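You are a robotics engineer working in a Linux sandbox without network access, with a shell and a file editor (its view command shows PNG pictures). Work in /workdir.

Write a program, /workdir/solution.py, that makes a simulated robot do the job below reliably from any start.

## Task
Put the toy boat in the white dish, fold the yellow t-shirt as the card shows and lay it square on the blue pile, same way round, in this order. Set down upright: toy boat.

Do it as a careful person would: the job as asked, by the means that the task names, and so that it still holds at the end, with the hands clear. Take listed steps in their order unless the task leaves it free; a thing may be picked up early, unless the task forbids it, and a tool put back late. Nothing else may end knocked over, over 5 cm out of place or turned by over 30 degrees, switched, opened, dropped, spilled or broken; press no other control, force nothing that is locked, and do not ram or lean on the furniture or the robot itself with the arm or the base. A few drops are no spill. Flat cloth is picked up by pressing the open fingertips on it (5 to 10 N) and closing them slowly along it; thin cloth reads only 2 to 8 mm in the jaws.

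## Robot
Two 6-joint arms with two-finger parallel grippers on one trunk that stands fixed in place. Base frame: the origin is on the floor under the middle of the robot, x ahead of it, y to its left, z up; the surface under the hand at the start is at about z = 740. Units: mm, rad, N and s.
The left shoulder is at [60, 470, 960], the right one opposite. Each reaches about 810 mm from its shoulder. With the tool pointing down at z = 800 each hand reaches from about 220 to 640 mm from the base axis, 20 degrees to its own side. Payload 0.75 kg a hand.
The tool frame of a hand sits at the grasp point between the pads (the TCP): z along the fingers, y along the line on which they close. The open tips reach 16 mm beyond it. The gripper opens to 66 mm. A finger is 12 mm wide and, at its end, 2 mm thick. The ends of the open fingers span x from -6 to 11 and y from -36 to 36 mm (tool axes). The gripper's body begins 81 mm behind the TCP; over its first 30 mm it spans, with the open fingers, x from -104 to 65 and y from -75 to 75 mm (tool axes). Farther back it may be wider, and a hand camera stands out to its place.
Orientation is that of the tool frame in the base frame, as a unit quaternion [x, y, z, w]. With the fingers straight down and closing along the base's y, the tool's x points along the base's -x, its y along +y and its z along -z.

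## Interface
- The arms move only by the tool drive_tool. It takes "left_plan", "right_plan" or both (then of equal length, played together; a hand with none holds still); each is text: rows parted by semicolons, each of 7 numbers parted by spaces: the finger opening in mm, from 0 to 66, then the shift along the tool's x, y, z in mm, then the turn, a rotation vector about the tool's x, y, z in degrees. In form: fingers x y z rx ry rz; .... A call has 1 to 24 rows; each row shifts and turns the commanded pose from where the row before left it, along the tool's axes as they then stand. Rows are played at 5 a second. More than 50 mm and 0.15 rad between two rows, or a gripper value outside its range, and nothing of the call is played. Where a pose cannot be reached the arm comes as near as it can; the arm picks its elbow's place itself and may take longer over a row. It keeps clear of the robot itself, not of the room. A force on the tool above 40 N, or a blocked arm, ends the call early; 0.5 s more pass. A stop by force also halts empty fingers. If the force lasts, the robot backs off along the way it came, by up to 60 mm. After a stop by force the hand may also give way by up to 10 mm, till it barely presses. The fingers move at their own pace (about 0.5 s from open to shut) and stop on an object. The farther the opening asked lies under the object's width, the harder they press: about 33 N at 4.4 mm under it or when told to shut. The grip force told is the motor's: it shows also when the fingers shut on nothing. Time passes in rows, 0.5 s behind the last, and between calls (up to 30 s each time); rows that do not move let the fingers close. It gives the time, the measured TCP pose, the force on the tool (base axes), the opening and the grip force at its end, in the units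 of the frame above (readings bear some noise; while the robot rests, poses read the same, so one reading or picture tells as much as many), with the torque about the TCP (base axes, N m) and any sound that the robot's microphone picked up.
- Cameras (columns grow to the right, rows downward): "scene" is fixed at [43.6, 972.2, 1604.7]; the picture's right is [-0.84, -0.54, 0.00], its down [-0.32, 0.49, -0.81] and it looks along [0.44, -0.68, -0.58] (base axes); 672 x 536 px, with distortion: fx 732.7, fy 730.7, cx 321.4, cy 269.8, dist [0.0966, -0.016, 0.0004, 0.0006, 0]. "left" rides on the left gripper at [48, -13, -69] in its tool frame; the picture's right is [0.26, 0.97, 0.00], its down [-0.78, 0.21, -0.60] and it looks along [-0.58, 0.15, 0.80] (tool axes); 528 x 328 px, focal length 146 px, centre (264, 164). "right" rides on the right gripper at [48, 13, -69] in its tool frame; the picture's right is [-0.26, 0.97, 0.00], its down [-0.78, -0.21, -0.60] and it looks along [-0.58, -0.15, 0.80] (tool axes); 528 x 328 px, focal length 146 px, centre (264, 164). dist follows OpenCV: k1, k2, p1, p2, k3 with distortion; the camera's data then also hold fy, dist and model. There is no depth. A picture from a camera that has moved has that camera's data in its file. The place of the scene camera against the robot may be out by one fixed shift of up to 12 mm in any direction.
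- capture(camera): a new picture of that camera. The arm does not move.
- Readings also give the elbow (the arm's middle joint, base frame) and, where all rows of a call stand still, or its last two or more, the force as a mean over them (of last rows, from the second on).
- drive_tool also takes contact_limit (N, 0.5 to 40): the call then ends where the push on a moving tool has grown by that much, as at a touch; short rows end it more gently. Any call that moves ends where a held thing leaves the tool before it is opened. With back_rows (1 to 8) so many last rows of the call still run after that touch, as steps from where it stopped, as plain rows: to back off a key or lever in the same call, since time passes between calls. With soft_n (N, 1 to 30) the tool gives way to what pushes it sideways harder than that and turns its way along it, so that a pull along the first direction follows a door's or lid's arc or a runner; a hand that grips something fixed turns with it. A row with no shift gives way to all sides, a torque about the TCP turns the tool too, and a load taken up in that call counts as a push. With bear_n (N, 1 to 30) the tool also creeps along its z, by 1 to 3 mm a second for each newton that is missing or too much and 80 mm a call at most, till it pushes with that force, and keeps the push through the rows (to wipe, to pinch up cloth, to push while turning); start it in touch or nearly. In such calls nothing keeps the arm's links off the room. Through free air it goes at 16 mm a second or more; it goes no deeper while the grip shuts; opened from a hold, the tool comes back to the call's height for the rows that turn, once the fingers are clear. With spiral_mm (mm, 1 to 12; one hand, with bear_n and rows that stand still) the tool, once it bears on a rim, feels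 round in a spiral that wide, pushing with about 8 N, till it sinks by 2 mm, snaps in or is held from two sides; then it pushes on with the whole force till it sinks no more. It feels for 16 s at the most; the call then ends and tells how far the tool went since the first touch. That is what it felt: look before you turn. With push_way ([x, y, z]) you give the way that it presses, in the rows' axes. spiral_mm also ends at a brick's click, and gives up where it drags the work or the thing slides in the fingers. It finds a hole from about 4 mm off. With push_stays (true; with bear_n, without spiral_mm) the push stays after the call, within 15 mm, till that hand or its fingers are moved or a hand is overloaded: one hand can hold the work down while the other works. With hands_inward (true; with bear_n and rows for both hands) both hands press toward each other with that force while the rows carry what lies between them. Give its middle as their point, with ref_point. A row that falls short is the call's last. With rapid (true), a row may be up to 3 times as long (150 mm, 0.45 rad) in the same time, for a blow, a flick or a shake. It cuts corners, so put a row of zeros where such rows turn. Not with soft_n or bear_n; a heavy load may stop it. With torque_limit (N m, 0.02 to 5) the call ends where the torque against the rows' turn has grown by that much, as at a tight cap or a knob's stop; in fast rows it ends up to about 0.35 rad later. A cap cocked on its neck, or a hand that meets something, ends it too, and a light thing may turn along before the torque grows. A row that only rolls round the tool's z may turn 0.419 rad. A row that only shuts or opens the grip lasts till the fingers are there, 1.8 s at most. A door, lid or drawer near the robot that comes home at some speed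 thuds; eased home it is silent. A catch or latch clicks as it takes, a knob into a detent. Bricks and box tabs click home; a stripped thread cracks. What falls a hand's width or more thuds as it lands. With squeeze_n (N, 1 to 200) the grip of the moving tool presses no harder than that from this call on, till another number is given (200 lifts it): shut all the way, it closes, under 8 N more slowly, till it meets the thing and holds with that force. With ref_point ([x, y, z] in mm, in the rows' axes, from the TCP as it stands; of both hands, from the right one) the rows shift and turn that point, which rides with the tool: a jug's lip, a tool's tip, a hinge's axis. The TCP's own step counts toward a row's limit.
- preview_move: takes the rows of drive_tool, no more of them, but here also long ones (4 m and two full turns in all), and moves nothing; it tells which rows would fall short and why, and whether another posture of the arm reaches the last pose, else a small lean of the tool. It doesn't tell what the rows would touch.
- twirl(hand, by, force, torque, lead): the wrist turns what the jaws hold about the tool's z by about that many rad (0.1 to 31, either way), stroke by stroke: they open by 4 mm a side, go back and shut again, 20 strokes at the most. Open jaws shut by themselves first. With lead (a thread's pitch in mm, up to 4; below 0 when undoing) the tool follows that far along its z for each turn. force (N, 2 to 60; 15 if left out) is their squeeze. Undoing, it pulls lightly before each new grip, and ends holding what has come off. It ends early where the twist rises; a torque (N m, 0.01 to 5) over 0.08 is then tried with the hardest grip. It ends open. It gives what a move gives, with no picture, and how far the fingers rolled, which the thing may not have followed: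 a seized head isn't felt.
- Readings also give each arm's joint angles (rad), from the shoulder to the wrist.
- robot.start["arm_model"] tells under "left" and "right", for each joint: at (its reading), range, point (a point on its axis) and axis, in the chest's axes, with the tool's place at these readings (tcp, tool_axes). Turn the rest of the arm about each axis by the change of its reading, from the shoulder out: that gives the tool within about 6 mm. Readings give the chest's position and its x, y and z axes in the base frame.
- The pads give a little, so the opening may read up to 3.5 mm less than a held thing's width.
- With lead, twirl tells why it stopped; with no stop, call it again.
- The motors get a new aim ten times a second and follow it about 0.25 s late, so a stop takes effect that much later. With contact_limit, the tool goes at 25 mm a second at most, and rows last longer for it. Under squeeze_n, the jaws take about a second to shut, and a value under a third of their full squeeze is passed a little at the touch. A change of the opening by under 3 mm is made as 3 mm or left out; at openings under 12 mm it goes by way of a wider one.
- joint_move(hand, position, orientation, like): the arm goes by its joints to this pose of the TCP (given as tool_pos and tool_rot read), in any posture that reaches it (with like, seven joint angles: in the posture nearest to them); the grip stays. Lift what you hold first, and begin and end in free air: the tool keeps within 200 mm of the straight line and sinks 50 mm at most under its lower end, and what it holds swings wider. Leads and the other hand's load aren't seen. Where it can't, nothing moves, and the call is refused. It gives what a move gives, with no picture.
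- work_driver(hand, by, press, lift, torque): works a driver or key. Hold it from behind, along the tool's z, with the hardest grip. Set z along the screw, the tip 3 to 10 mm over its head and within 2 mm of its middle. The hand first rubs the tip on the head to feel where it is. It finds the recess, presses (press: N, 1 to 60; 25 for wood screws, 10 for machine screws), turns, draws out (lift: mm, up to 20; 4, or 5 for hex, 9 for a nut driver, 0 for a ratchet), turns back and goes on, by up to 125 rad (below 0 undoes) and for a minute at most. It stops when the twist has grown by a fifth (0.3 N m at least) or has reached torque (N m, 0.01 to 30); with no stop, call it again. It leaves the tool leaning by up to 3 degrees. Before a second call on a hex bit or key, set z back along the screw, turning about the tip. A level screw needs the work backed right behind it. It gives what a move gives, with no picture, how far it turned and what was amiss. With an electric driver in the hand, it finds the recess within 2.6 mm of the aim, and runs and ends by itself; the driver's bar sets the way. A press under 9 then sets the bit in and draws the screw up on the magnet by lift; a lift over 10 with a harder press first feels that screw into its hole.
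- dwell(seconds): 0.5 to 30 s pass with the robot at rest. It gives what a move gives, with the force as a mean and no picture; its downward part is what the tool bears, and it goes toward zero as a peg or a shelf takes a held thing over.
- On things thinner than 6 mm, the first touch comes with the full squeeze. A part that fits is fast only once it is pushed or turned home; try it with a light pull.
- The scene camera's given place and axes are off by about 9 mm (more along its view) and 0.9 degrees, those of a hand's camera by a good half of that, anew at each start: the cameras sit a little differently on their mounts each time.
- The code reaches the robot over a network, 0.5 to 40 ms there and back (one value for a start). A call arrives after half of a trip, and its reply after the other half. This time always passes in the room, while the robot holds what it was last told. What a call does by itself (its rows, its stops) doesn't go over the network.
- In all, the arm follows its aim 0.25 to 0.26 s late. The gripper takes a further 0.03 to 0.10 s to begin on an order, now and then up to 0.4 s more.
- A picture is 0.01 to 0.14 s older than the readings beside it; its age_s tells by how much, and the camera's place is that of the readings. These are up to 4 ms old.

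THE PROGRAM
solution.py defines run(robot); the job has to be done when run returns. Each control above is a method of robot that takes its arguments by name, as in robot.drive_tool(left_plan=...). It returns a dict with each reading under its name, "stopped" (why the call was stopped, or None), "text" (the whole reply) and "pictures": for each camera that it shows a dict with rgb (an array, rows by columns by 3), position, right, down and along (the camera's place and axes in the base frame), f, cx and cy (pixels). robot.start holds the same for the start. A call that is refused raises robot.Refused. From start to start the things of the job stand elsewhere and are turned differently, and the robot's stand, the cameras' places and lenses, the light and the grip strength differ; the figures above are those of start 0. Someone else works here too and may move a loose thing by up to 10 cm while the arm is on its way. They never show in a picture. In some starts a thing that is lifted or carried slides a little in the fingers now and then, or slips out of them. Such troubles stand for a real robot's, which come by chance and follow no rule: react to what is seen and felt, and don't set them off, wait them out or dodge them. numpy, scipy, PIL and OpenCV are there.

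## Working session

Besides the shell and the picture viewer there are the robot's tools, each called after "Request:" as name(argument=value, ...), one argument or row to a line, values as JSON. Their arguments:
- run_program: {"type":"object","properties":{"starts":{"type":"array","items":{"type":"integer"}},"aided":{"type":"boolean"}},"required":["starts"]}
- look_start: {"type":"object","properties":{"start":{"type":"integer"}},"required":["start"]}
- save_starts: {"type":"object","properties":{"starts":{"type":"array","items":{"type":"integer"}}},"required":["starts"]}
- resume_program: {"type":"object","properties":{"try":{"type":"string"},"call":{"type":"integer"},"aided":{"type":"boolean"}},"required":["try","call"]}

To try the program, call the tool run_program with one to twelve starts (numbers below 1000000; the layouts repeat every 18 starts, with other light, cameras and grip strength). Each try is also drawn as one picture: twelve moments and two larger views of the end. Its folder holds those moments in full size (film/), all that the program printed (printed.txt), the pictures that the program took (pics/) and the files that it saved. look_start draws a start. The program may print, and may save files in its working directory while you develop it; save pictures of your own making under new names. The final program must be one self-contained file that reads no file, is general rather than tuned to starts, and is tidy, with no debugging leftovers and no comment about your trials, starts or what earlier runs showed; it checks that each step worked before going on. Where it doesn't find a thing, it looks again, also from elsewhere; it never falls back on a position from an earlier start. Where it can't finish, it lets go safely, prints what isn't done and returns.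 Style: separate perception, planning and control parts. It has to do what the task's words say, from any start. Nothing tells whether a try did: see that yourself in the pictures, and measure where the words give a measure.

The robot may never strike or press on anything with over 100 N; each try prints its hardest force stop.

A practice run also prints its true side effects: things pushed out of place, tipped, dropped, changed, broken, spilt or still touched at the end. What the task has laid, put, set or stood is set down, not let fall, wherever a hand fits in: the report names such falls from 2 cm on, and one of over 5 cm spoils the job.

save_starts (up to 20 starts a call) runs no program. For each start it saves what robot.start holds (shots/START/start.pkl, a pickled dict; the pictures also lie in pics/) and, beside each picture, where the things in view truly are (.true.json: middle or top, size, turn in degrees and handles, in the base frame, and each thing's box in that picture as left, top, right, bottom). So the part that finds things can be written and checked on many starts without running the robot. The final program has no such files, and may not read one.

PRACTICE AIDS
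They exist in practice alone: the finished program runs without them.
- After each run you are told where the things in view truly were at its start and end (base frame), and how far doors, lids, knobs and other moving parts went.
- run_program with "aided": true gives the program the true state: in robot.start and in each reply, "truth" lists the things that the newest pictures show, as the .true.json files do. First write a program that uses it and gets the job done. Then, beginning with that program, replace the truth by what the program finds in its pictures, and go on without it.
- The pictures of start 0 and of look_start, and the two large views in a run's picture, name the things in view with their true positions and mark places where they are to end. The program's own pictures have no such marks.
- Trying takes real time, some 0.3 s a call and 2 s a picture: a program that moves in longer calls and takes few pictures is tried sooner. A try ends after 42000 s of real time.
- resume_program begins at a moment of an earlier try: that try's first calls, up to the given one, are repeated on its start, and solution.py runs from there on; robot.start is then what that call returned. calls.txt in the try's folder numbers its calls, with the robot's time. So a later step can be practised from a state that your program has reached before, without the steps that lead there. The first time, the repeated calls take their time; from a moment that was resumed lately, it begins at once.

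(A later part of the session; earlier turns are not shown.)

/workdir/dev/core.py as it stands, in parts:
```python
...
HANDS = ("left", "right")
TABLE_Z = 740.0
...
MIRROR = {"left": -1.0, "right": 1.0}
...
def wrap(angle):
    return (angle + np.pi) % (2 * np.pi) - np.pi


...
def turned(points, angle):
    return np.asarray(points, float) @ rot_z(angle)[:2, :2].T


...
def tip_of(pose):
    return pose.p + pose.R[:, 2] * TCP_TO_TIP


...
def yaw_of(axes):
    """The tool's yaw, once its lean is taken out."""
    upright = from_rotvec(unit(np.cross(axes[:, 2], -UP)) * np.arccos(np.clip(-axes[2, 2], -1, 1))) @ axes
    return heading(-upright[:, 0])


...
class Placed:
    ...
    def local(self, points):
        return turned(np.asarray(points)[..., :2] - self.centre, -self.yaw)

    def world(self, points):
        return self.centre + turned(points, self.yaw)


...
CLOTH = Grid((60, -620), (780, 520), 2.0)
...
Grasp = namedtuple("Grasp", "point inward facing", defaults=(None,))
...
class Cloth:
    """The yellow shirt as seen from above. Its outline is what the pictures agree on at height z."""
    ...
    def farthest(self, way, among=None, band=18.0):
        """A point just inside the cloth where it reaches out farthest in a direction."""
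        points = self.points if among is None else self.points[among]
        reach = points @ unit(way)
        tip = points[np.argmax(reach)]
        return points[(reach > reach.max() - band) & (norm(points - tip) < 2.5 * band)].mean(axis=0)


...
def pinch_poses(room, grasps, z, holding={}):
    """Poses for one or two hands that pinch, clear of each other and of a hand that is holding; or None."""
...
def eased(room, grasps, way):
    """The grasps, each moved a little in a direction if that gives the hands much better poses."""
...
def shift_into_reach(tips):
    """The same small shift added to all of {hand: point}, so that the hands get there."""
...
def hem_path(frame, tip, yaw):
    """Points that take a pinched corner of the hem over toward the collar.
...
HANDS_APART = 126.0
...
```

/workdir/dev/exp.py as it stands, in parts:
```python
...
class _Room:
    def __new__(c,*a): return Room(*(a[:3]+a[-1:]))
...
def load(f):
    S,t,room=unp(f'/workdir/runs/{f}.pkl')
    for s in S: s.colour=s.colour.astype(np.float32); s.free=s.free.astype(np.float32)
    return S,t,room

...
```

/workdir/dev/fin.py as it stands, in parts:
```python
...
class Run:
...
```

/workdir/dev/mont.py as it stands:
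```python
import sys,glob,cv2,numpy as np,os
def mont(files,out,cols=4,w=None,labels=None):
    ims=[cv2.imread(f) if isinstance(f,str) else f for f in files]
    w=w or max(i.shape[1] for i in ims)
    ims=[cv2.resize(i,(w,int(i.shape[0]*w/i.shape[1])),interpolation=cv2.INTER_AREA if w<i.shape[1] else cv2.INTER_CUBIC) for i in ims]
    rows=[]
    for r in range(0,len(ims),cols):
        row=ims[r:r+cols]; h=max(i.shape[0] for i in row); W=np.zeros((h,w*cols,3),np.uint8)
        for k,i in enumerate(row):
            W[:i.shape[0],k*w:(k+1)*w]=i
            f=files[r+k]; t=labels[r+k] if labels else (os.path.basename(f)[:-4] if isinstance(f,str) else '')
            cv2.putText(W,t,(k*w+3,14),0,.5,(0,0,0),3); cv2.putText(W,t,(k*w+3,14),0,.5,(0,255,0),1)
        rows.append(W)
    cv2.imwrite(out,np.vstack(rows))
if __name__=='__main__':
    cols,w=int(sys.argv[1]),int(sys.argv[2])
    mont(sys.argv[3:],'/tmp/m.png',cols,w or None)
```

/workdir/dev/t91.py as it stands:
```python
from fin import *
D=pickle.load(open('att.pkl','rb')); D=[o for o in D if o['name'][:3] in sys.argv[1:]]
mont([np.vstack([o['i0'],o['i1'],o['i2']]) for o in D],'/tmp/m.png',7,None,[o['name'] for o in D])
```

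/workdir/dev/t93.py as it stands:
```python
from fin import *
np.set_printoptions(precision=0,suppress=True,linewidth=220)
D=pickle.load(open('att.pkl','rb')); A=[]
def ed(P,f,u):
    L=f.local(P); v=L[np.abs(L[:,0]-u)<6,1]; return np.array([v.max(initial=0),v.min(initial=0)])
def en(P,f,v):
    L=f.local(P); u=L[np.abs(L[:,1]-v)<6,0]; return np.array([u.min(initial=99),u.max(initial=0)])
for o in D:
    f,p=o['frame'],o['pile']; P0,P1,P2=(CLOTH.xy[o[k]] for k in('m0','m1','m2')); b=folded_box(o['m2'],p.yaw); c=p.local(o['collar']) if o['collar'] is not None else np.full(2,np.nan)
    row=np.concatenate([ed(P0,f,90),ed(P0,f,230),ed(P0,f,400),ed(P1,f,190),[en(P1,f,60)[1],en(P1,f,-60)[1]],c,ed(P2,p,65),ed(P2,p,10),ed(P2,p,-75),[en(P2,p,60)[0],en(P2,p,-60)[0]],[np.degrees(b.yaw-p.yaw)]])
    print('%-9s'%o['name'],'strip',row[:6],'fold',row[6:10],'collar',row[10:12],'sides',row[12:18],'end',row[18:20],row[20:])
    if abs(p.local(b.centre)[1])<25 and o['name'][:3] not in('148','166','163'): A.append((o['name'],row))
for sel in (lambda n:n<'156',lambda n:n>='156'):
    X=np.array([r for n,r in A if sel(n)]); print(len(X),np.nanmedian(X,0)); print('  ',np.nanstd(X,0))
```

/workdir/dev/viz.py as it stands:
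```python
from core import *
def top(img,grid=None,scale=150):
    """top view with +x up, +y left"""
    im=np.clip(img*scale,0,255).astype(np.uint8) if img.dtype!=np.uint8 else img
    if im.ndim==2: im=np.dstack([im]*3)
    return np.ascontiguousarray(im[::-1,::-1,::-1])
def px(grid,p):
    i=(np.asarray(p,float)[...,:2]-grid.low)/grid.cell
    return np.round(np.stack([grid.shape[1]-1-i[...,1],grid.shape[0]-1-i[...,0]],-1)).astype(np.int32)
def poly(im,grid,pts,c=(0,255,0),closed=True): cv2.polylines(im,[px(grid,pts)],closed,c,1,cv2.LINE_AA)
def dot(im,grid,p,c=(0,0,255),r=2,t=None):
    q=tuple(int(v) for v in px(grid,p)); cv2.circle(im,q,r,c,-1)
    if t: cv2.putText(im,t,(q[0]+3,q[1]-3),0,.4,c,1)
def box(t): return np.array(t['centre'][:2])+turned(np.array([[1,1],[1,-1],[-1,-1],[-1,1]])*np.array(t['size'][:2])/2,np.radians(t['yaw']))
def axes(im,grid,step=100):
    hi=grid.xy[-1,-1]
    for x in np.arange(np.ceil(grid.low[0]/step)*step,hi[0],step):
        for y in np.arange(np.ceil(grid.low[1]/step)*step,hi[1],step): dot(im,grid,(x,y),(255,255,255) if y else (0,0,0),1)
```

```bash
cd /workdir/dev; python3 t93.py; python3 t91.py 156 157 158 159 160
```

```text
144.223   strip [ 103. -108.   91.  -93.   77.  -81.] fold [  79. -113.  228.  217.] collar [88. 13.] sides [  94.  -90.   99. -101.   91. -101.] end [-115. -121.] [4.]
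145.222   strip [ 82. -93.  74. -91.  80. -77.] fold [ 80. -96. 221. 222.] collar [86. 17.] sides [ 94. -79.  91. -91.  87. -86.] end [-107. -113.] [1.]
146.233   strip [ 96. -93.  79. -88.  75. -80.] fold [ 91. -97. 212. 225.] collar [102.  21.] sides [ 102.  -77.  102. -105.  100.  -93.] end [ -88. -103.] [0.]
147.262   strip [ 79. -92.  72. -83.  73. -60.] fold [ 86. -87. 214. 218.] collar [ 84. -18.] sides [ 74. -96.  73. -96.  68. -87.] end [-100. -116.] [-0.]
148.216   strip [112. -94.  84. -96.  83. -69.] fold [  78. -110.  219.  219.] collar [111. -20.] sides [  91.  -92.   76.  -96.   59. -101.] end [-76. -97.] [8.]
148.624   strip [ 97. -94.  83. -94.  75. -66.] fold [ 93. -96. 207. 219.] collar [nan nan] sides [  76.  -96.   80. -107.   84.  -98.] end [ -94. -122.] [-5.]
148.1013  strip [ 97. -92.  89. -94.  60. -83.] fold [108. -95. 220. 248.] collar [nan nan] sides [ 60. -24.  89. -82. 104. -73.] end [-167. -147.] [-4.]
148.1603  strip [ 86. -93.  83. -88.  71. -63.] fold [ 92. -80. 197. 217.] collar [nan nan] sides [  45.  -93.   60. -111.   71.  -96.] end [-102. -129.] [-11.]
149.228   strip [ 91. -89.  84. -90.  72. -71.] fold [  82. -102.  229.  219.] collar [92. 34.] sides [ 98. -71.  97. -96.  90. -91.] end [-109. -100.] [5.]
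150.223   strip [ 92. -95.  84. -92.  78. -79.] fold [  84. -103.  221.  211.] collar [83. 24.] sides [ 97. -86.  98. -91.  88. -91.] end [-110. -103.] [2.]
151.242   strip [ 98. -89.  82. -88.  74. -77.] fold [  81. -116.  227.  214.] collar [74.  7.] sides [  97.  -74.  103. -103.  109.  -86.] end [-116. -125.] [-7.]
151.501   strip [110. -89.  86. -96.  67. -80.] fold [  93. -112.  228.  213.] collar [77. 28.] sides [  92.  -63.  104.  -84.   95. -104.] end [-124. -101.] [9.]
152.255   strip [ 106. -102.   80.  -96.   79.  -69.] fold [  95. -106.  213.  212.] collar [71. 35.] sides [  98.  -81.  103.  -96.  104. -100.] end [-116. -112.] [3.]
153.235   strip [102. -98.  91. -94.  74. -76.] fold [  88. -106.  207.  204.] collar [79. 49.] sides [102. -60. 109. -76. 102. -91.] end [-116.  -88.] [6.]
153.533   strip [ 94. -90.  91. -87.  71. -81.] fold [  80. -109.  223.  212.] collar [86. 65.] sides [162. -12. 168. -20. 172. -14.] end [-108.   99.] [-2.]
154.223   strip [ 77. -95.  81. -86.  81. -71.] fold [ 74. -94. 224. 222.] collar [75. 26.] sides [ 93. -78.  89. -87.  80. -83.] end [-114. -118.] [2.]
154.506   strip [  94. -153.   87. -118.   82.  -86.] fold [  83. -102.  222.  217.] collar [76. -8.] sides [ 97. -94.  92. -90.  88. -88.] end [-114. -110.] [1.]
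155.248   strip [ 97. -94.  87. -88.  64. -64.] fold [  66. -114.  233.  219.] collar [70. 23.] sides [ 94. -80.  97. -88.  86. -87.] end [-118. -122.] [4.]
155.806   strip [ 91. -88.  88. -79.  79. -60.] fold [ 84. -92. 210. 213.] collar [77.  5.] sides [ 89. -81.  90. -86.  87. -85.] end [-109. -112.] [2.]
156.225   strip [ 93. -91.  91. -93.  78. -68.] fold [ 92. -92. 208. 222.] collar [85.  0.] sides [ 97. -94.  94. -95.  94. -87.] end [-102. -113.] [-1.]
157.224   strip [ 98. -95.  94. -90.  90. -81.] fold [  87. -105.  223.  220.] collar [106.  16.] sides [ 100. -107.   98. -110.   93.  -94.] end [-106. -106.] [-3.]
158.234   strip [ 92. -95.  79. -92.  80. -72.] fold [ 90. -91. 210. 223.] collar [ 97. -24.] sides [  90. -106.   94. -112.   91.  -93.] end [ -96. -129.] [-5.]
158.470   strip [  98. -101.   80.  -96.   78.  -77.] fold [  87. -103.  220.  222.] collar [ 90. -41.] sides [  77. -107.   84. -110.   95.  -99.] end [ -89. -115.] [-7.]
158.704   strip [ 93. -94.  86. -94.  84. -80.] fold [  86. -103.  213.  215.] collar [83. 18.] sides [ 97. -88.  97. -92.  94. -85.] end [ -93. -104.] [-0.]
160.318   strip [ 98. -93.  75. -95.  76. -69.] fold [  87. -111.  218.  220.] collar [60. 15.] sides [ 99. -96. 112. -99. 103. -95.] end [-119. -115.] [2.]
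160.631   strip [ 97. -95.  70. -91.  81. -79.] fold [  78. -105.  223.  210.] collar [96.  4.] sides [ 94. -87.  91. -89.  90. -95.] end [-113. -105.] [2.]
161.432   strip [ 84. -91.  84. -88.  81. -77.] fold [  76. -102.  219.  210.] collar [100.  22.] sides [103. -71. 101. -85.  96. -82.] end [ -97. -100.] [3.]
162.266   strip [ 84. -92.  83. -88.  77. -74.] fold [ 81. -97. 217. 217.] collar [109.  14.] sides [ 93. -83.  92. -87.  85. -92.] end [-99. -93.] [4.]
163.237   strip [  98. -180.   90.  -97.   77.  -79.] fold [  86. -103.  216.  205.] collar [ 83. -10.] sides [  95.  -86.   94. -101.   90.  -90.] end [-102. -111.] [1.]
163.602   strip [  92. -181.   90. -101.   80.  -84.] fold [ 88. -97. 227. 231.] collar [100. -62.] sides [  30. -154.   30. -156.   33. -149.] end [ 99. -95.] [-2.]
165.236   strip [ 93. -95.  88. -88.  78. -71.] fold [ 89. -92. 213. 226.] collar [98. -9.] sides [  78. -102.   80.  -93.   84.  -88.] end [ -89. -109.] [-3.]
166.321   strip [ 85. -92.  89. -90.  71. -56.] fold [  96. -102.  228.  229.] collar [78. -3.] sides [  85.  -96.   92.  -96.   90. -102.] end [-124. -118.] [2.]
166.536   strip [102. -97.  94. -95.  83. -64.] fold [ 112. -107.  233.  230.] collar [92. 24.] sides [  95.  -87.  102.  -89.  104. -110.] end [-126. -116.] [5.]
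166.1162  strip [100. -99.  98. -94.  83. -77.] fold [  94. -107.  217.  225.] collar [ 84. -52.] sides [ 107. -106.  103. -109.   83. -104.] end [ -91. -122.] [3.]
167.225   strip [ 88. -95.  86. -81.  76. -55.] fold [ 80. -93. 224. 220.] collar [94. 18.] sides [ 88. -91.  86. -96.  85. -86.] end [ -95. -108.] [0.]
14 [  95.  -93.   84.  -90.   76.  -77.   83. -103.  222.  217.   78.   22.   96.  -80.   97.  -91.   89.  -89. -114. -112.    2.]
   [ 9. 16.  6.  9.  5.  8.  7.  9.  8.  5.  8. 17.  7. 10.  9.  8. 10.  6.  8. 10.  3.]
11 [  93.  -95.   84.  -91.   78.  -74.   87. -102.  218.  220.   96.   14.   94.  -94.   94.  -95.   93.  -92.  -97. -108.   -0.]
   [ 5.  3.  7.  4.  4.  7.  5.  6.  5.  5. 13. 19.  8. 11.  8.  9.  5.  5.  9.  9.  3.]
```

View /tmp/m.png

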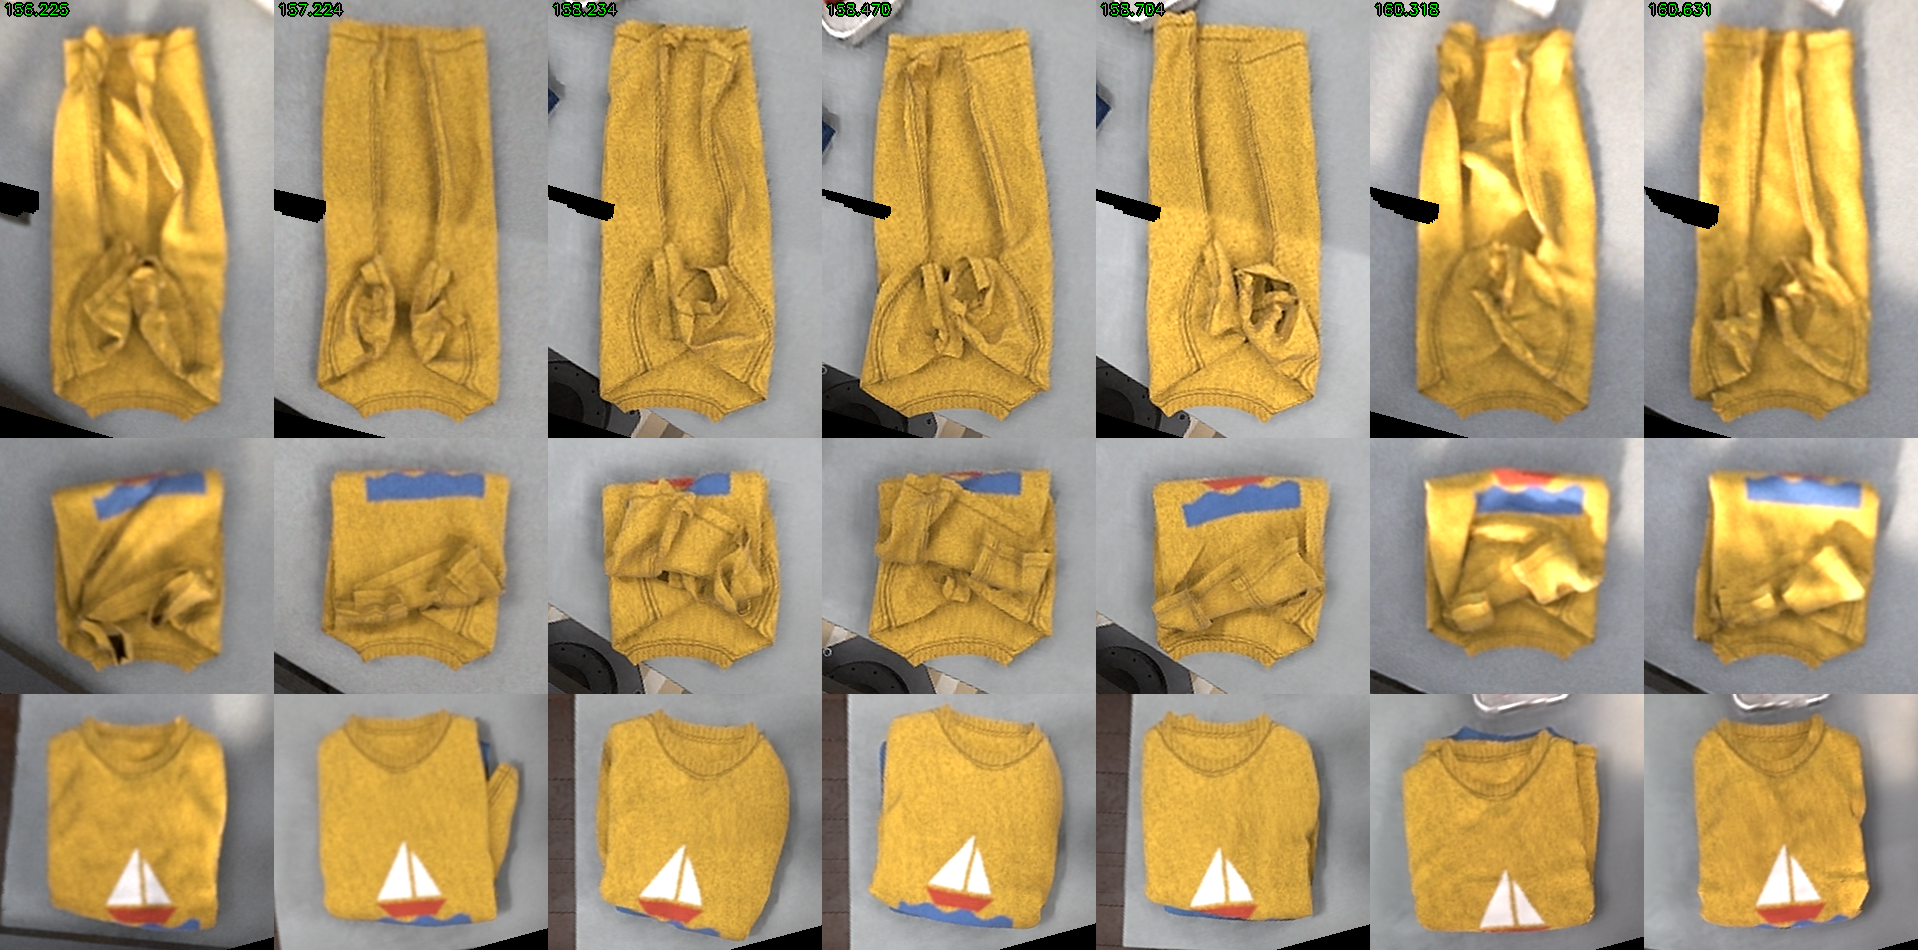

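```bash
cd /workdir/dev; cat > t94.py <<'E'
from fin import *
D=pickle.load(open('att.pkl','rb')); D=[o for o in D if o['name'][:3] not in ('156','157','158','160','148')]
mont([np.vstack([o['i1'],o['i2']]) for o in D],'/tmp/m.png',8,235,[o['name'] for o in D])
E
python3 t94.py
```

```text
(no output)
```

View /tmp/m.png

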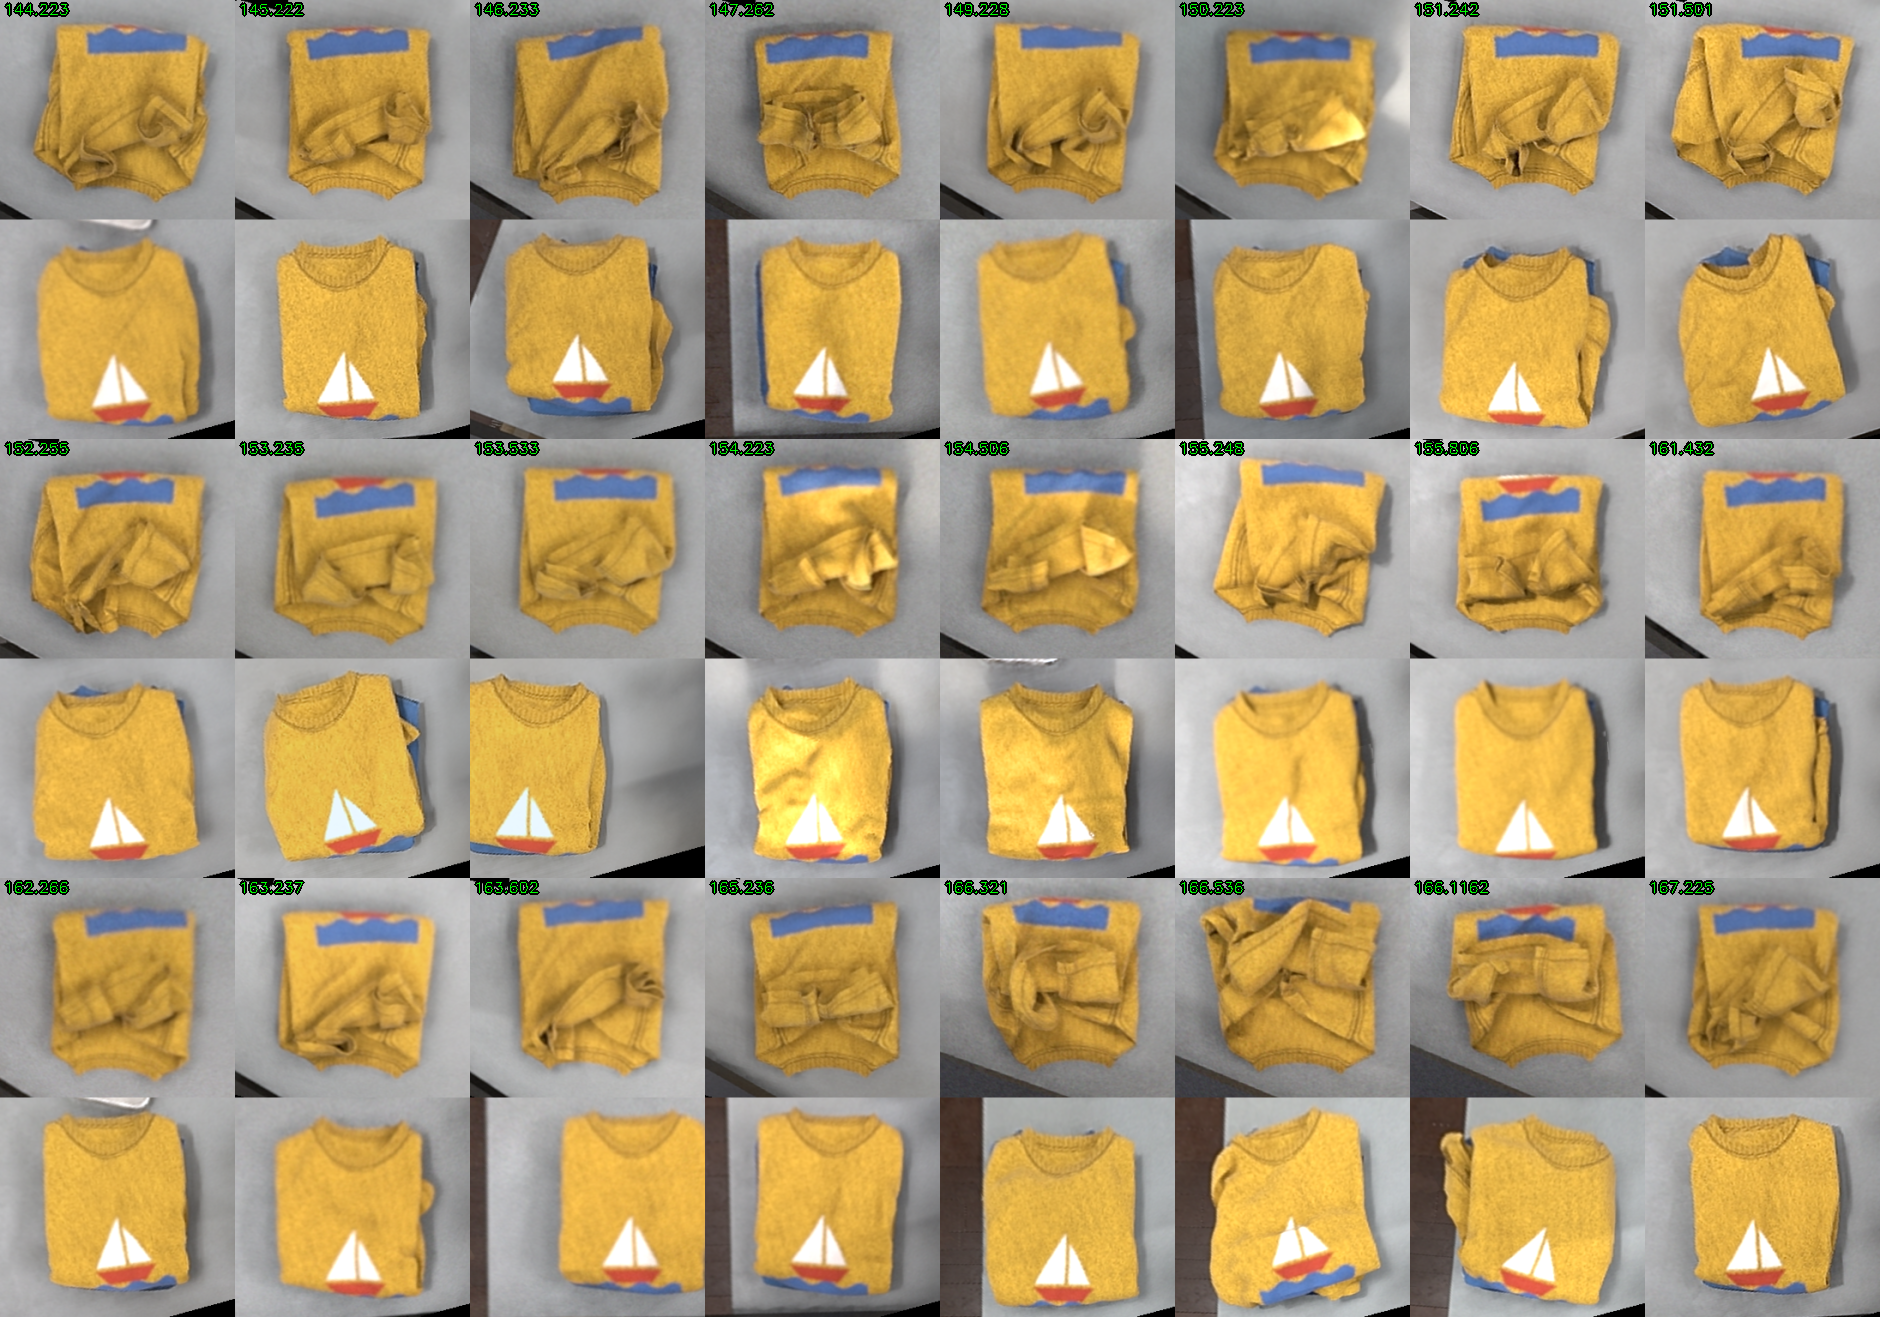

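```bash
cd /workdir/runs; ls -d 03[3-9]* 04* | tr '\n' ' '; for d in 036_start* 035_start*; do echo == $d; grep -B1 -A4 -E '^hem \[' $d/printed.txt | cut -c1-260 | head -8; grep -E 'neck' $d/printed.txt | head -1; done 2>/dev/null | head -150
```

```text
033_start71 033_start73 033_start74 033_start76 033_start78 033_start79 033_start80 033_start81 033_start83 033_start84 033_start87 033_start88 034_start101 034_start102 034_start104 034_start105 034_start106 034_start90 034_start91 034_start93 034_start94 034_start95 034_start97 034_start98 035_start108 035_start110 035_start111 035_start112 035_start113 035_start115 035_start116 035_start117 035_start118 035_start121 035_start122 035_start125 036_start126 036_start127 036_start128 036_start130 036_start131 036_start132 036_start133 036_start137 036_start138 036_start140 036_start141 036_start142 037_start144 037_start145 037_start146 037_start147 037_start148 037_start149 037_start150 037_start151 037_start152 037_start153 037_start154 037_start155 038_start148 039_start148 040_start148 041_start156 041_start157 041_start158 041_start159 041_start160 041_start161 041_start162 041_start163 041_start164 041_start165 041_start166 041_start167 == 036_start126
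== 036_start127
== 036_start128
== 036_start130
== 036_start131
== 036_start132
== 036_start133
== 036_start137
== 036_start138
== 036_start140
== 036_start141
== 036_start142
== 035_start108
== 035_start110
== 035_start111
== 035_start112
== 035_start113
== 035_start115
== 035_start116
== 035_start117
== 035_start118
== 035_start121
== 035_start122
== 035_start125
```

```bash
cd /workdir/dev; cat src/p20_control.py; sed -n 1,110p src/p60_job.py; head -c 1500 ../runs/041_start157/calls.txt
```

```text
# ======================================================================================
# Control
# ======================================================================================

OPEN, SHUT = 66.0, 0.0
ROWS_PER_CALL = 24
ROW_SHIFT, ROW_TURN = 46.0, 0.135
HAND_GAP = 14.0

Leg = namedtuple("Leg", "poses grips step rows", defaults=({}, {}, 44.0, 1))


class Arms:
    """Moves both hands to true poses.

    The robot takes steps relative to its last command, so that command is tracked here.
    `offset` holds the calibrated errors of the joint readings, `push` what is added to
    the commanded joints to overcome their friction. After a stop a hand is `adrift`: its
    command is known only roughly until it is anchored again.
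    """

    def __init__(self, robot):
        self.robot = robot
        self.offset = {hand: np.zeros(6) for hand in HANDS}
        self.push = {hand: np.zeros(6) for hand in HANDS}
        self.grip = {hand: OPEN for hand in HANDS}
        self.read, self.opening, self.force = {}, {}, {}
        self.adrift = set(HANDS)
        self._note(robot.start)
        self.command = dict(self.read)
        self.goal = dict(self.read)

    def _note(self, reply):
        self.time = reply["time_s"]
        for hand in HANDS:
            axes = Rotation.from_quat(reply[hand + "_tool_rot"]).as_matrix()
            self.read[hand] = Pose(np.array(reply[hand + "_tool_pos"], float), axes)
            self.opening[hand] = reply[hand + "_opening"]
            self.force[hand] = np.array(reply[hand + "_wrist_force"], float)

    def _shifted(self, hand, pose, change):
        q = inverse(hand, pose)
        return pose if q is None else forward(hand, q + change)

    def pose(self, hand):
        """Where the tool truly is."""
        return self._shifted(hand, self.read[hand], self.offset[hand])

    def tip(self, hand):
        return tip_of(self.pose(hand))

    def set_offsets(self, offset):
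        self.offset = offset
        self.goal = {hand: self._shifted(hand, self.command[hand], offset[hand] - self.push[hand])
                     for hand in HANDS}

    def _row(self, hand, pose, grip):
        last = self.command[hand]
        aim = self._shifted(hand, pose, self.push[hand] - self.offset[hand])
        shift = np.round(last.R.T @ (aim.p - last.p), 2)
        turn = np.round(np.degrees(to_rotvec(last.R.T @ aim.R)), 3)
        self.command[hand] = Pose(last.p + last.R @ shift, last.R @ from_rotvec(np.radians(turn)))
        return "%.1f %.2f %.2f %.2f %.3f %.3f %.3f" % (grip, *shift, *turn)

    @staticmethod
    def _count_rows(starts, ends, step, turn):
        return int(np.ceil(max([max(norm(ends[h].p - starts[h].p) / step,
                                    norm(to_rotvec(starts[h].R.T @ ends[h].R)) / turn) for h in ends] + [1])))

    def _feasible(self, poses, others):
        """The poses, leaned as far as the arms' reach and the other hand demand."""
        fixed = {hand: made_reachable(hand, pose) for hand, pose in poses.items()}
        if any(pose is None for pose in fixed.values()):
            print('UNREACHABLE', {h: (tip_of(p), p.R[:, 2]) for h, p in poses.items() if fixed[h] is None})  #DBG
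            raise OutOfReach("a move would leave the arms' reach")
        fixed = kept_apart({**others, **fixed}, poses, min(hand_gap(*others.values()), HAND_GAP))
        if fixed is None:
            print('HANDS MEET', {h: tip_of(p) for h, p in poses.items()})  #DBG
            raise OutOfReach("a move would make the hands meet")
        return {hand: fixed[hand] for hand in poses}

    def _interpolate(self, legs, rapid):
        """One (poses, grips) pair for each row; every pose is one that the arm can reach."""
        rows, poses, grips = [], dict(self.goal), dict(self.grip)
        most_shift, most_turn = np.array([ROW_SHIFT, ROW_TURN]) * (3 if rapid else 1)
        for leg in legs:
            starts, ends, grips = dict(poses), self._feasible(leg.poses, poses), {**grips, **leg.grips}
            count = max(leg.rows, self._count_rows(starts, ends, leg.step, 0.9 * most_turn))
            for t in np.arange(1, count + 1) / count:
                stop = self._feasible({hand: blend(starts[hand], ends[hand], t) for hand in ends}, poses)
                if any(abs(inverse(hand, stop[hand])[5] - inverse(hand, poses[hand])[5]) > 4.5 for hand in stop):
                    print('WRIST again')  #DBG
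                    raise OutOfReach("a move would roll a wrist past its stop")
                pieces = self._count_rows(poses, stop, most_shift, most_turn)
                rows += [({**poses, **{hand: blend(poses[hand], stop[hand], part) for hand in stop}}, grips)
                         for part in np.arange(1, pieces + 1) / pieces]
                poses = rows[-1][0]
        return rows

    def move(self, *legs, **options):
        """Plays the legs one after the other; False if the robot stopped or fell short on the way."""
        hands = [h for h in HANDS if any(h in leg.poses or h in leg.grips for leg in legs)]
        if any(leg.step > ROW_SHIFT for leg in legs):
            options["rapid"] = True
        rows = self._interpolate(legs, "rapid" in options)
        for first in range(0, len(rows), ROWS_PER_CALL):
            part = rows[first:first + ROWS_PER_CALL]
            plans = {hand + "_plan": ";".join(self._row(hand, poses[hand], grips[hand]) for poses, grips in part)
                     for hand in hands}
            reply = self.robot.drive_tool(**plans, **options)
            self._note(reply)
            self.goal, self.grip = part[-1]
            short = [hand for hand in hands if hand + " hand out of reach" in reply["text"]]
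            self.adrift.update(short)
            if 'out of reach' in reply['text']: print('TEXT', short, [l for l in reply['text'].split('\n') if 'out of reach' in l])  #DBG
            if reply["stopped"] or any(norm(self.tip(hand) - tip_of(self.goal[hand])) > 30 for hand in short):
                for hand in hands:
                    self._restart_from_reading(hand)
                return False
        return True

    def _restart_from_reading(self, hand):
        self.adrift.add(hand)
        self.command[hand] = self.read[hand]
        self.goal[hand] = self.pose(hand)
        self.push[hand] = np.zeros(6)

    def book_creep(self, hand):
        """Takes the level way that a pressing move has crept into the tracked command."""
        crept = at_height(self.tip(hand) - tip_of(self.goal[hand]), 0)
        self.goal[hand], self.command[hand] = moved(self.goal[hand], crept), moved(self.command[hand], crept)
        self.adrift.add(hand)

    def go(self, poses, step=44.0):
        """A straight move that ends at rest."""
        return self.move(Leg(poses, step=step), Leg())

    def anchor(self, hand, pose):
        """A move in free air to an absolute pose, which makes the tracked command exact."""
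        aim = self._shifted(hand, pose, -self.offset[hand])
        self._note(self.robot.joint_move(hand=hand, position=aim.p.tolist(),
                                         orientation=Rotation.from_matrix(aim.R).as_quat().tolist()))
        self.command[hand], self.goal[hand], self.push[hand] = aim, pose, np.zeros(6)
        self.adrift.discard(hand)

    def settle(self, hands, tolerance=2.0, tries=3):
        """Works off what friction leaves between the goal and the true fingertips."""
        for _ in range(tries):
            off = [h for h in hands if norm(self.tip(h) - tip_of(self.goal[h])) > tolerance]
            if not off:
                return
            for hand in off:
                error = inverse(hand, self.goal[hand]) - inverse(hand, self.pose(hand))
                self.push[hand] = np.clip(self.push[hand] + error, -0.035, 0.035)
            self.move(Leg({hand: self.goal[hand] for hand in off}))

    def capture(self, hand):
        return Shot(hand, self.robot.capture(camera=hand)["pictures"][hand], self.read[hand], self.opening[hand])


# ======================================================================================
# The job: looking round
# ======================================================================================

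# x, distance to the hand's own side, z, then yaw, lean and its azimuth in degrees inward
SURVEY_VIEWS = [(330, 170, 1090, 0, 8, 0), (400, 170, 1090, 10, 35, 10), (340, 160, 960, -30, 35, -5),
                (460, 190, 970, 45, 25, 50), (400, 320, 1100, 55, 35, 60), (310, 290, 990, 85, 25, 40),
                (400, 350, 950, 15, 35, 45), (340, 410, 1110, 0, 15, 0), (450, 250, 1060, -25, 25, 10),
                (250, 170, 1070, 10, 0, 0)]
SURVEY_SHIFTS = [(0, 0, 0), (35, 50, 30), (20, -50, 60)]
TRAVEL_STEP = 75.0


def survey_pose(hand, view):
    x, side, z, *angles = view
    yaw, lean, toward = np.radians(angles)
    return Pose(np.array([x, -MIRROR[hand] * side, z], float),
                tool_axes(MIRROR[hand] * yaw, lean, MIRROR[hand] * toward))


def parked(hand):
    return survey_pose(hand, (330, 370, 1000, 15, 0, 0))


class Bench:
    """The robot at its table: arms, cameras and what stands where."""

    def __init__(self, robot):
        self.arms = Arms(robot)
        self.eyes = self.room = None
        self.busy = set()

    def survey(self):
        """Calibrates arms and cameras on a round of pictures, and finds the things in them."""
        arms = self.arms
        for hand in HANDS:
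            arms.anchor(hand, survey_pose(hand, SURVEY_VIEWS[0]))
        for shift in SURVEY_SHIFTS:
            shots = []
            for view in SURVEY_VIEWS:
                arms.go({hand: moved(survey_pose(hand, view), np.array(shift)) for hand in HANDS})
                shots += [arms.capture(hand) for hand in HANDS]
            matches = Matches(shots)
            errors, agreeing = calibrate(matches)
            if agreeing >= 200:
                arms.set_offsets({hand: errors[hand][:6] for hand in HANDS})
                self.eyes = Eyes(arms, shots, errors)
                self.dump = (shots, errors, matches.points())  #DBG
                self.room = find_room(shots, matches.points())
                if self.room is not None:
                    return shots
        raise Trouble("the table, the card, the pile or the dish can't be made out")

    def travel(self, poses, grips={}):
        """Takes empty hands to new poses, high enough over the things; the other hand makes room."""
        arms, poses = self.arms, dict(poses)
        for hand in list(poses):
            if other(hand) not in set(poses) | self.busy and norm(arms.goal[other(hand)].p - poses[hand].p) < 420:
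                poses[other(hand)] = parked(other(hand))
        for hand in arms.adrift & set(poses):
            arms.move(Leg({hand: moved(arms.goal[hand], UP * max(TABLE_Z + 150 - arms.goal[hand].p[2], 0))}))
            arms.anchor(hand, arms.goal[hand])
        try:
            self._hop(poses, grips)
        except OutOfReach:
            self._hop({hand: parked(hand) for hand in poses}, {})
            self._hop(poses, grips)

    def _hop(self, poses, grips):
        arms, legs = self.arms, []
        for share in (0.15, 0.85):
            via = {}
            for hand, pose in poses.items():
                between = blend(arms.goal[hand], pose, share)
                floor = TABLE_Z + min(125, 30 + 0.6 * norm((pose.p - arms.goal[hand].p)[:2]))
                via[hand] = moved(between, UP * max(floor - between.p[2], 0))
            legs.append(Leg(via, grips if share > 0.5 else {}, TRAVEL_STEP))
        arms.move(*legs, Leg(poses, step=40), Leg())

    def look(self, targets, distance, yaw=None):
        """One picture for each hand and its target."""
        self.travel({hand: view_pose(hand, target, distance, yaw) for hand, target in targets.items()},
                    dict.fromkeys(targets, OPEN))
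        return [self.eyes.shoot(hand) for hand in targets]

    def withdraw(self):
        self.travel({hand: parked(hand) for hand in HANDS}, dict.fromkeys(HANDS, OPEN))


# ======================================================================================
# The job: the boat
# ======================================================================================

SEARCH_SPOTS = [(450, -250), (450, 0), (450, 250), (560, -350), (600, -100), (600, 200), (300, -150), (400, -500)]


class BoatJob:
    """Stands the boat in the dish; where one hand can't reach both, the other takes over on the way."""

    def __init__(self, bench, shots):
        self.bench, self.arms = bench, bench.arms
        self.shirt = find_yellow(shots, bench.room, TABLE_Z + 25)
        boat = find_boat(shots, BENCH)
        self.near = boat.centre if boat else np.array(SEARCH_SPOTS[0])
        self.nudged = self.stood = False

    def locate(self, name, find, near, distance):
        """Measures a thing from close above; if it isn't near, looks all over the table for it."""
        spots, target, close = iter([near, *np.array(SEARCH_SPOTS)]), near, True
        for _ in range(14):
1 1.1 s joint_move
2 1.9 s joint_move
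3 2.9 s drive_tool
4 2.9 s capture
5 2.9 s capture
6 4.6 s drive_tool
7 4.6 s capture
8 4.6 s capture
9 6.6 s drive_tool
10 6.6 s capture
11 6.6 s capture
12 9.5 s drive_tool
13 9.5 s capture
14 9.5 s capture
15 11.3 s drive_tool
16 11.3 s capture
17 11.3 s capture
18 13.2 s drive_tool
19 13.2 s capture
20 13.2 s capture
21 16.2 s drive_tool
22 16.2 s capture
23 16.2 s capture
24 17.9 s drive_tool
25 17.9 s capture
26 17.9 s capture
27 19.8 s drive_tool
28 19.8 s capture
29 19.8 s capture
30 21.9 s drive_tool
31 21.9 s capture
32 21.9 s capture
33 30.0 s drive_tool
34 30.0 s capture
35 32.7 s drive_tool
36 32.7 s capture
37 34.4 s drive_tool
38 35.5 s drive_tool
39 36.2 s drive_tool
40 37.0 s drive_tool
41 37.7 s drive_tool
42 39.6 s drive_tool
43 41.9 s drive_tool
44 42.6 s drive_tool
45 43.4 s drive_tool
46 44.1 s drive_tool
47 44.9 s drive_tool
48 46.0 s drive_tool
49 47.7 s drive_tool
50 49.9 s drive_tool
51 49.9 s capture
52 52.6 s drive_tool
53 52.6 s capture
54 55.2 s drive_tool
55 56.4 s drive_tool
56 57.3 s drive_tool
57 58.0 s drive_tool
58 58.7 s drive_tool
59 60.4 s drive_tool
60 63.6 s drive_tool
61 63.6 s capture
62 64.5 s drive_tool
63 65.2 s drive_tool
64 66.0 s drive_tool
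65 67.1 s drive_tool
66 68.8 s drive_tool
67 70.3 s drive_tool
68 70.3 s capture
69 72.2 s drive_tool
70 72.2 s capture
71 75.1 s drive_tool
72 75.1 s capture
73 75.1 s capture
74 76.8 s drive_tool
75 76.8 s capture
76 76.9 s capture
77 80.0 s drive_tool
```

```bash
cd /workdir/dev; cat > t95.py <<'E'
from fin import *
np.set_printoptions(precision=0,suppress=True,linewidth=220)
D=pickle.load(open('att.pkl','rb')); A=[]
def ed(P,f,u):
    L=f.local(P); v=L[np.abs(L[:,0]-u)<6,1]; return np.array([v.max(initial=0),v.min(initial=0)])
for o in D:
    st=int(o['name'][:3]); r=Run(('037' if st<156 else '041')+'_start%d'%st); room=r.room
    f,p=o['frame'],o['pile']; P0,P1,P2=(CLOTH.xy[o[k]] for k in('m0','m1','m2'))
    c=Cloth.__new__(Cloth); c.points=P0
    corner=lambda side:f.local(c.farthest(turned((1,side),f.yaw),band=26))
    left,right=corner(1)-(2,6),corner(-1); right[1]-=np.clip(HANDS_APART-(left-right)[1],0,12)
    g={hand: Grasp(f.world(cr), f.yaw + np.pi - MIRROR[hand] * 0.6, f.yaw + MIRROR[hand] * 1.2) for hand, cr in zip(HANDS, (left, right))}
    g=eased(room,g,f.yaw+np.pi); ps=pinch_poses(room,g,TABLE_Z)
    col=p.local(o['collar']) if o['collar'] is not None else np.full(2,np.nan)
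    if ps is None: print(o['name'],None); continue
    y=[np.degrees(wrap(yaw_of(ps[h].R)-f.yaw)) for h in HANDS]; ln=[np.degrees(np.arccos(-ps[h].R[2,2])) for h in HANDS]
    ends=shift_into_reach({h:hem_path(f,tip_of(ps[h]),yaw_of(ps[h].R))[-1] for h in HANDS})
    print('%-9s'%o['name'],f.centre,round(np.degrees(f.yaw)),'yaw',np.array(y),'lean',np.array(ln),'grasp',*[f.local(g[h].point) for h in HANDS],'ends',*[f.local(ends[h]) for h in HANDS],'foldshift %.0f'%(ed(P1,f,190).mean()-ed(P0,f,230).mean()),'collar',col[1].round(),'pile',p.centre,round(np.degrees(p.yaw)))
E
python3 t95.py
```

```text
144.223   [ 257. -228.] 30 yaw [-71.  26.] lean [38. 41.] grasp [416.  53.] [410. -73.] ends [59. 53.] [107. -73.] foldshift -16 collar 13.0 pile [370. 174.] 12
145.222   [ 248. -217.] 28 yaw [-71.  26.] lean [38. 38.] grasp [422.  59.] [413. -67.] ends [53. 59.] [103. -67.] foldshift 0 collar 17.0 pile [333. 249.] -5
146.233   [ 235. -243.] 31 yaw [-86.  26.] lean [38. 28.] grasp [419.  55.] [410. -71.] ends [50. 55.] [107. -71.] foldshift 1 collar 21.0 pile [344. 172.] 21
147.262   [ 223. -228.] 29 yaw [-56.  41.] lean [38. 34.] grasp [364.  51.] [415. -57.] ends [123.  51.] [ 88. -57.] foldshift 5 collar -18.0 pile [310. 258.] -2
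148.216   [ 222. -262.] 33 yaw [-71.  71.] lean [21. 45.] grasp [363.  56.] [355. -61.] ends [111.  56.] [119. -61.] foldshift -9 collar -20.0 pile [547. 142.] -45
148.624   [ 205. -252.] 26 yaw [-71.  56.] lean [41. 41.] grasp [368.  55.] [364. -55.] ends [107.  55.] [123. -55.] foldshift 4 collar nan pile [548. 142.] -43
148.1013  [ 254. -244.] 48 yaw [-56.  26.] lean [45. 24.] grasp [345.  34.] [359. -85.] ends [142.  34.] [158. -85.] foldshift 9 collar nan pile [555. 154.] -43
148.1603  [ 202. -234.] 29 yaw [-71.  71.] lean [38. 38.] grasp [362.  49.] [365. -61.] ends [112.  49.] [110. -61.] foldshift 8 collar nan pile [554. 153.] -42
149.228   [ 234. -231.] 30 yaw [-71.  26.] lean [41. 31.] grasp [411.  49.] [409. -68.] ends [64. 49.] [108. -68.] foldshift -7 collar 34.0 pile [336. 244.] -3
150.223   [ 251. -234.] 32 yaw [-71.  26.] lean [38. 34.] grasp [412.  56.] [406. -70.] ends [62. 56.] [111. -70.] foldshift -6 collar 24.0 pile [354. 205.] -4
151.242   [ 254. -204.] 27 yaw [-71.  26.] lean [38. 41.] grasp [419.  55.] [406. -71.] ends [56. 55.] [111. -71.] foldshift -14 collar 7.0 pile [363. 288.] -18
151.501   [ 267. -210.] 33 yaw [-86.  26.] lean [38. 41.] grasp [415.  46.] [386. -74.] ends [53. 46.] [131. -74.] foldshift -5 collar 28.0 pile [361. 278.] -17
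152.255   [ 255. -218.] 29 yaw [-71.  26.] lean [41. 34.] grasp [418.  60.] [401. -65.] ends [57. 60.] [116. -65.] foldshift 3 collar 35.0 pile [370. 265.] -11
153.235   [ 252. -219.] 27 yaw [-71.  26.] lean [38. 38.] grasp [410.  48.] [416. -73.] ends [64. 48.] [101. -73.] foldshift -8 collar 49.0 pile [342. 246.] -2
153.533   [ 249. -205.] 28 yaw [-71.  26.] lean [38. 41.] grasp [413.  48.] [415. -77.] ends [62. 48.] [102. -77.] foldshift -16 collar 65.0 pile [344. 228.] 0
154.223   [ 251. -233.] 29 yaw [-71.  26.] lean [38. 38.] grasp [421.  60.] [412. -66.] ends [54. 60.] [105. -66.] foldshift -8 collar 26.0 pile [358. 197.] 5
154.506   [ 240. -203.] 27 yaw [-71.  26.] lean [34. 38.] grasp [409.  60.] [412. -71.] ends [66. 60.] [104. -71.] foldshift 6 collar -8.0 pile [375. 180.] 9
155.248   [ 258. -239.] 31 yaw [-56.  41.] lean [48. 48.] grasp [388.  42.] [396. -59.] ends [99. 42.] [107. -59.] foldshift -23 collar 23.0 pile [336. 232.] -2
155.806   [ 255. -245.] 30 yaw [-56.  26.] lean [48. 38.] grasp [409.  59.] [414. -56.] ends [78. 59.] [103. -56.] foldshift -8 collar 5.0 pile [335. 228.] 1
156.225   [ 212. -242.] 32 yaw [-86.  41.] lean [41. 28.] grasp [405.  53.] [410. -65.] ends [64. 53.] [ 92. -65.] foldshift 1 collar 0.0 pile [305. 234.] 5
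157.224   [ 244. -218.] 31 yaw [-71.  26.] lean [34. 38.] grasp [418.  68.] [413. -66.] ends [57. 68.] [104. -66.] foldshift -11 collar 16.0 pile [345. 263.] -9
158.234   [ 238. -252.] 32 yaw [-41.  41.] lean [41. 41.] grasp [368.  56.] [413. -68.] ends [135.  56.] [ 89. -68.] foldshift 6 collar -24.0 pile [384. 156.] 0
158.470   [ 231. -202.] 24 yaw [-41.  41.] lean [38. 34.] grasp [354.  58.] [411. -68.] ends [149.  58.] [ 92. -68.] foldshift -0 collar -41.0 pile [384. 156.] -1
158.704   [ 247. -237.] 32 yaw [-41.  26.] lean [41. 34.] grasp [358.  56.] [411. -70.] ends [144.  56.] [106. -70.] foldshift -5 collar 18.0 pile [381. 161.] 2
160.318   [ 231. -198.] 24 yaw [-56.  26.] lean [45. 31.] grasp [398.  51.] [411. -68.] ends [89. 51.] [106. -68.] foldshift -1 collar 15.0 pile [345. 226.] 5
160.631   [ 231. -214.] 27 yaw [-56.  26.] lean [45. 31.] grasp [411.  60.] [411. -66.] ends [76. 60.] [106. -66.] foldshift -3 collar 4.0 pile [347. 202.] 7
161.432   [ 243. -258.] 34 yaw [-71.  26.] lean [41. 31.] grasp [428.  61.] [413. -65.] ends [46. 61.] [104. -65.] foldshift -11 collar 22.0 pile [363. 193.] 6
162.266   [ 259. -234.] 32 yaw [-71.  26.] lean [41. 41.] grasp [415.  54.] [408. -68.] ends [60. 54.] [109. -68.] foldshift -5 collar 14.0 pile [370. 171.] 12
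163.237   [ 246. -210.] 30 yaw [-71.  26.] lean [41. 34.] grasp [419.  57.] [400. -69.] ends [56. 57.] [116. -69.] foldshift -5 collar -10.0 pile [332. 259.] -5
163.602   [ 256. -243.] 34 yaw [-71.  26.] lean [41. 34.] grasp [415.  53.] [402. -72.] ends [59. 53.] [114. -72.] foldshift 1 collar -62.0 pile [329. 292.] 0
165.236   [ 215. -236.] 29 yaw [-71.  41.] lean [34. 31.] grasp [367.  55.] [414. -68.] ends [107.  55.] [ 89. -68.] foldshift -1 collar -9.0 pile [313. 258.] -2
166.321   [ 189. -213.] 19 yaw [-56.  86.] lean [34. 45.] grasp [367.  43.] [352. -48.] ends [120.  43.] [117. -48.] foldshift -3 collar -3.0 pile [543. 139.] -45
166.536   [ 201. -214.] 23 yaw [-71.  71.] lean [34. 38.] grasp [343.  62.] [345. -58.] ends [132.  62.] [130. -58.] foldshift 4 collar 24.0 pile [548. 142.] -43
166.1162  [ 189. -208.] 23 yaw [-56.  86.] lean [31. 34.] grasp [352.  62.] [353. -64.] ends [135.  62.] [116. -64.] foldshift -8 collar -52.0 pile [550. 143.] -40
167.225   [ 261. -214.] 29 yaw [-86.  26.] lean [45. 34.] grasp [409.  53.] [390. -52.] ends [59. 53.] [127. -52.] foldshift -9 collar 18.0 pile [335. 245.] -4
```

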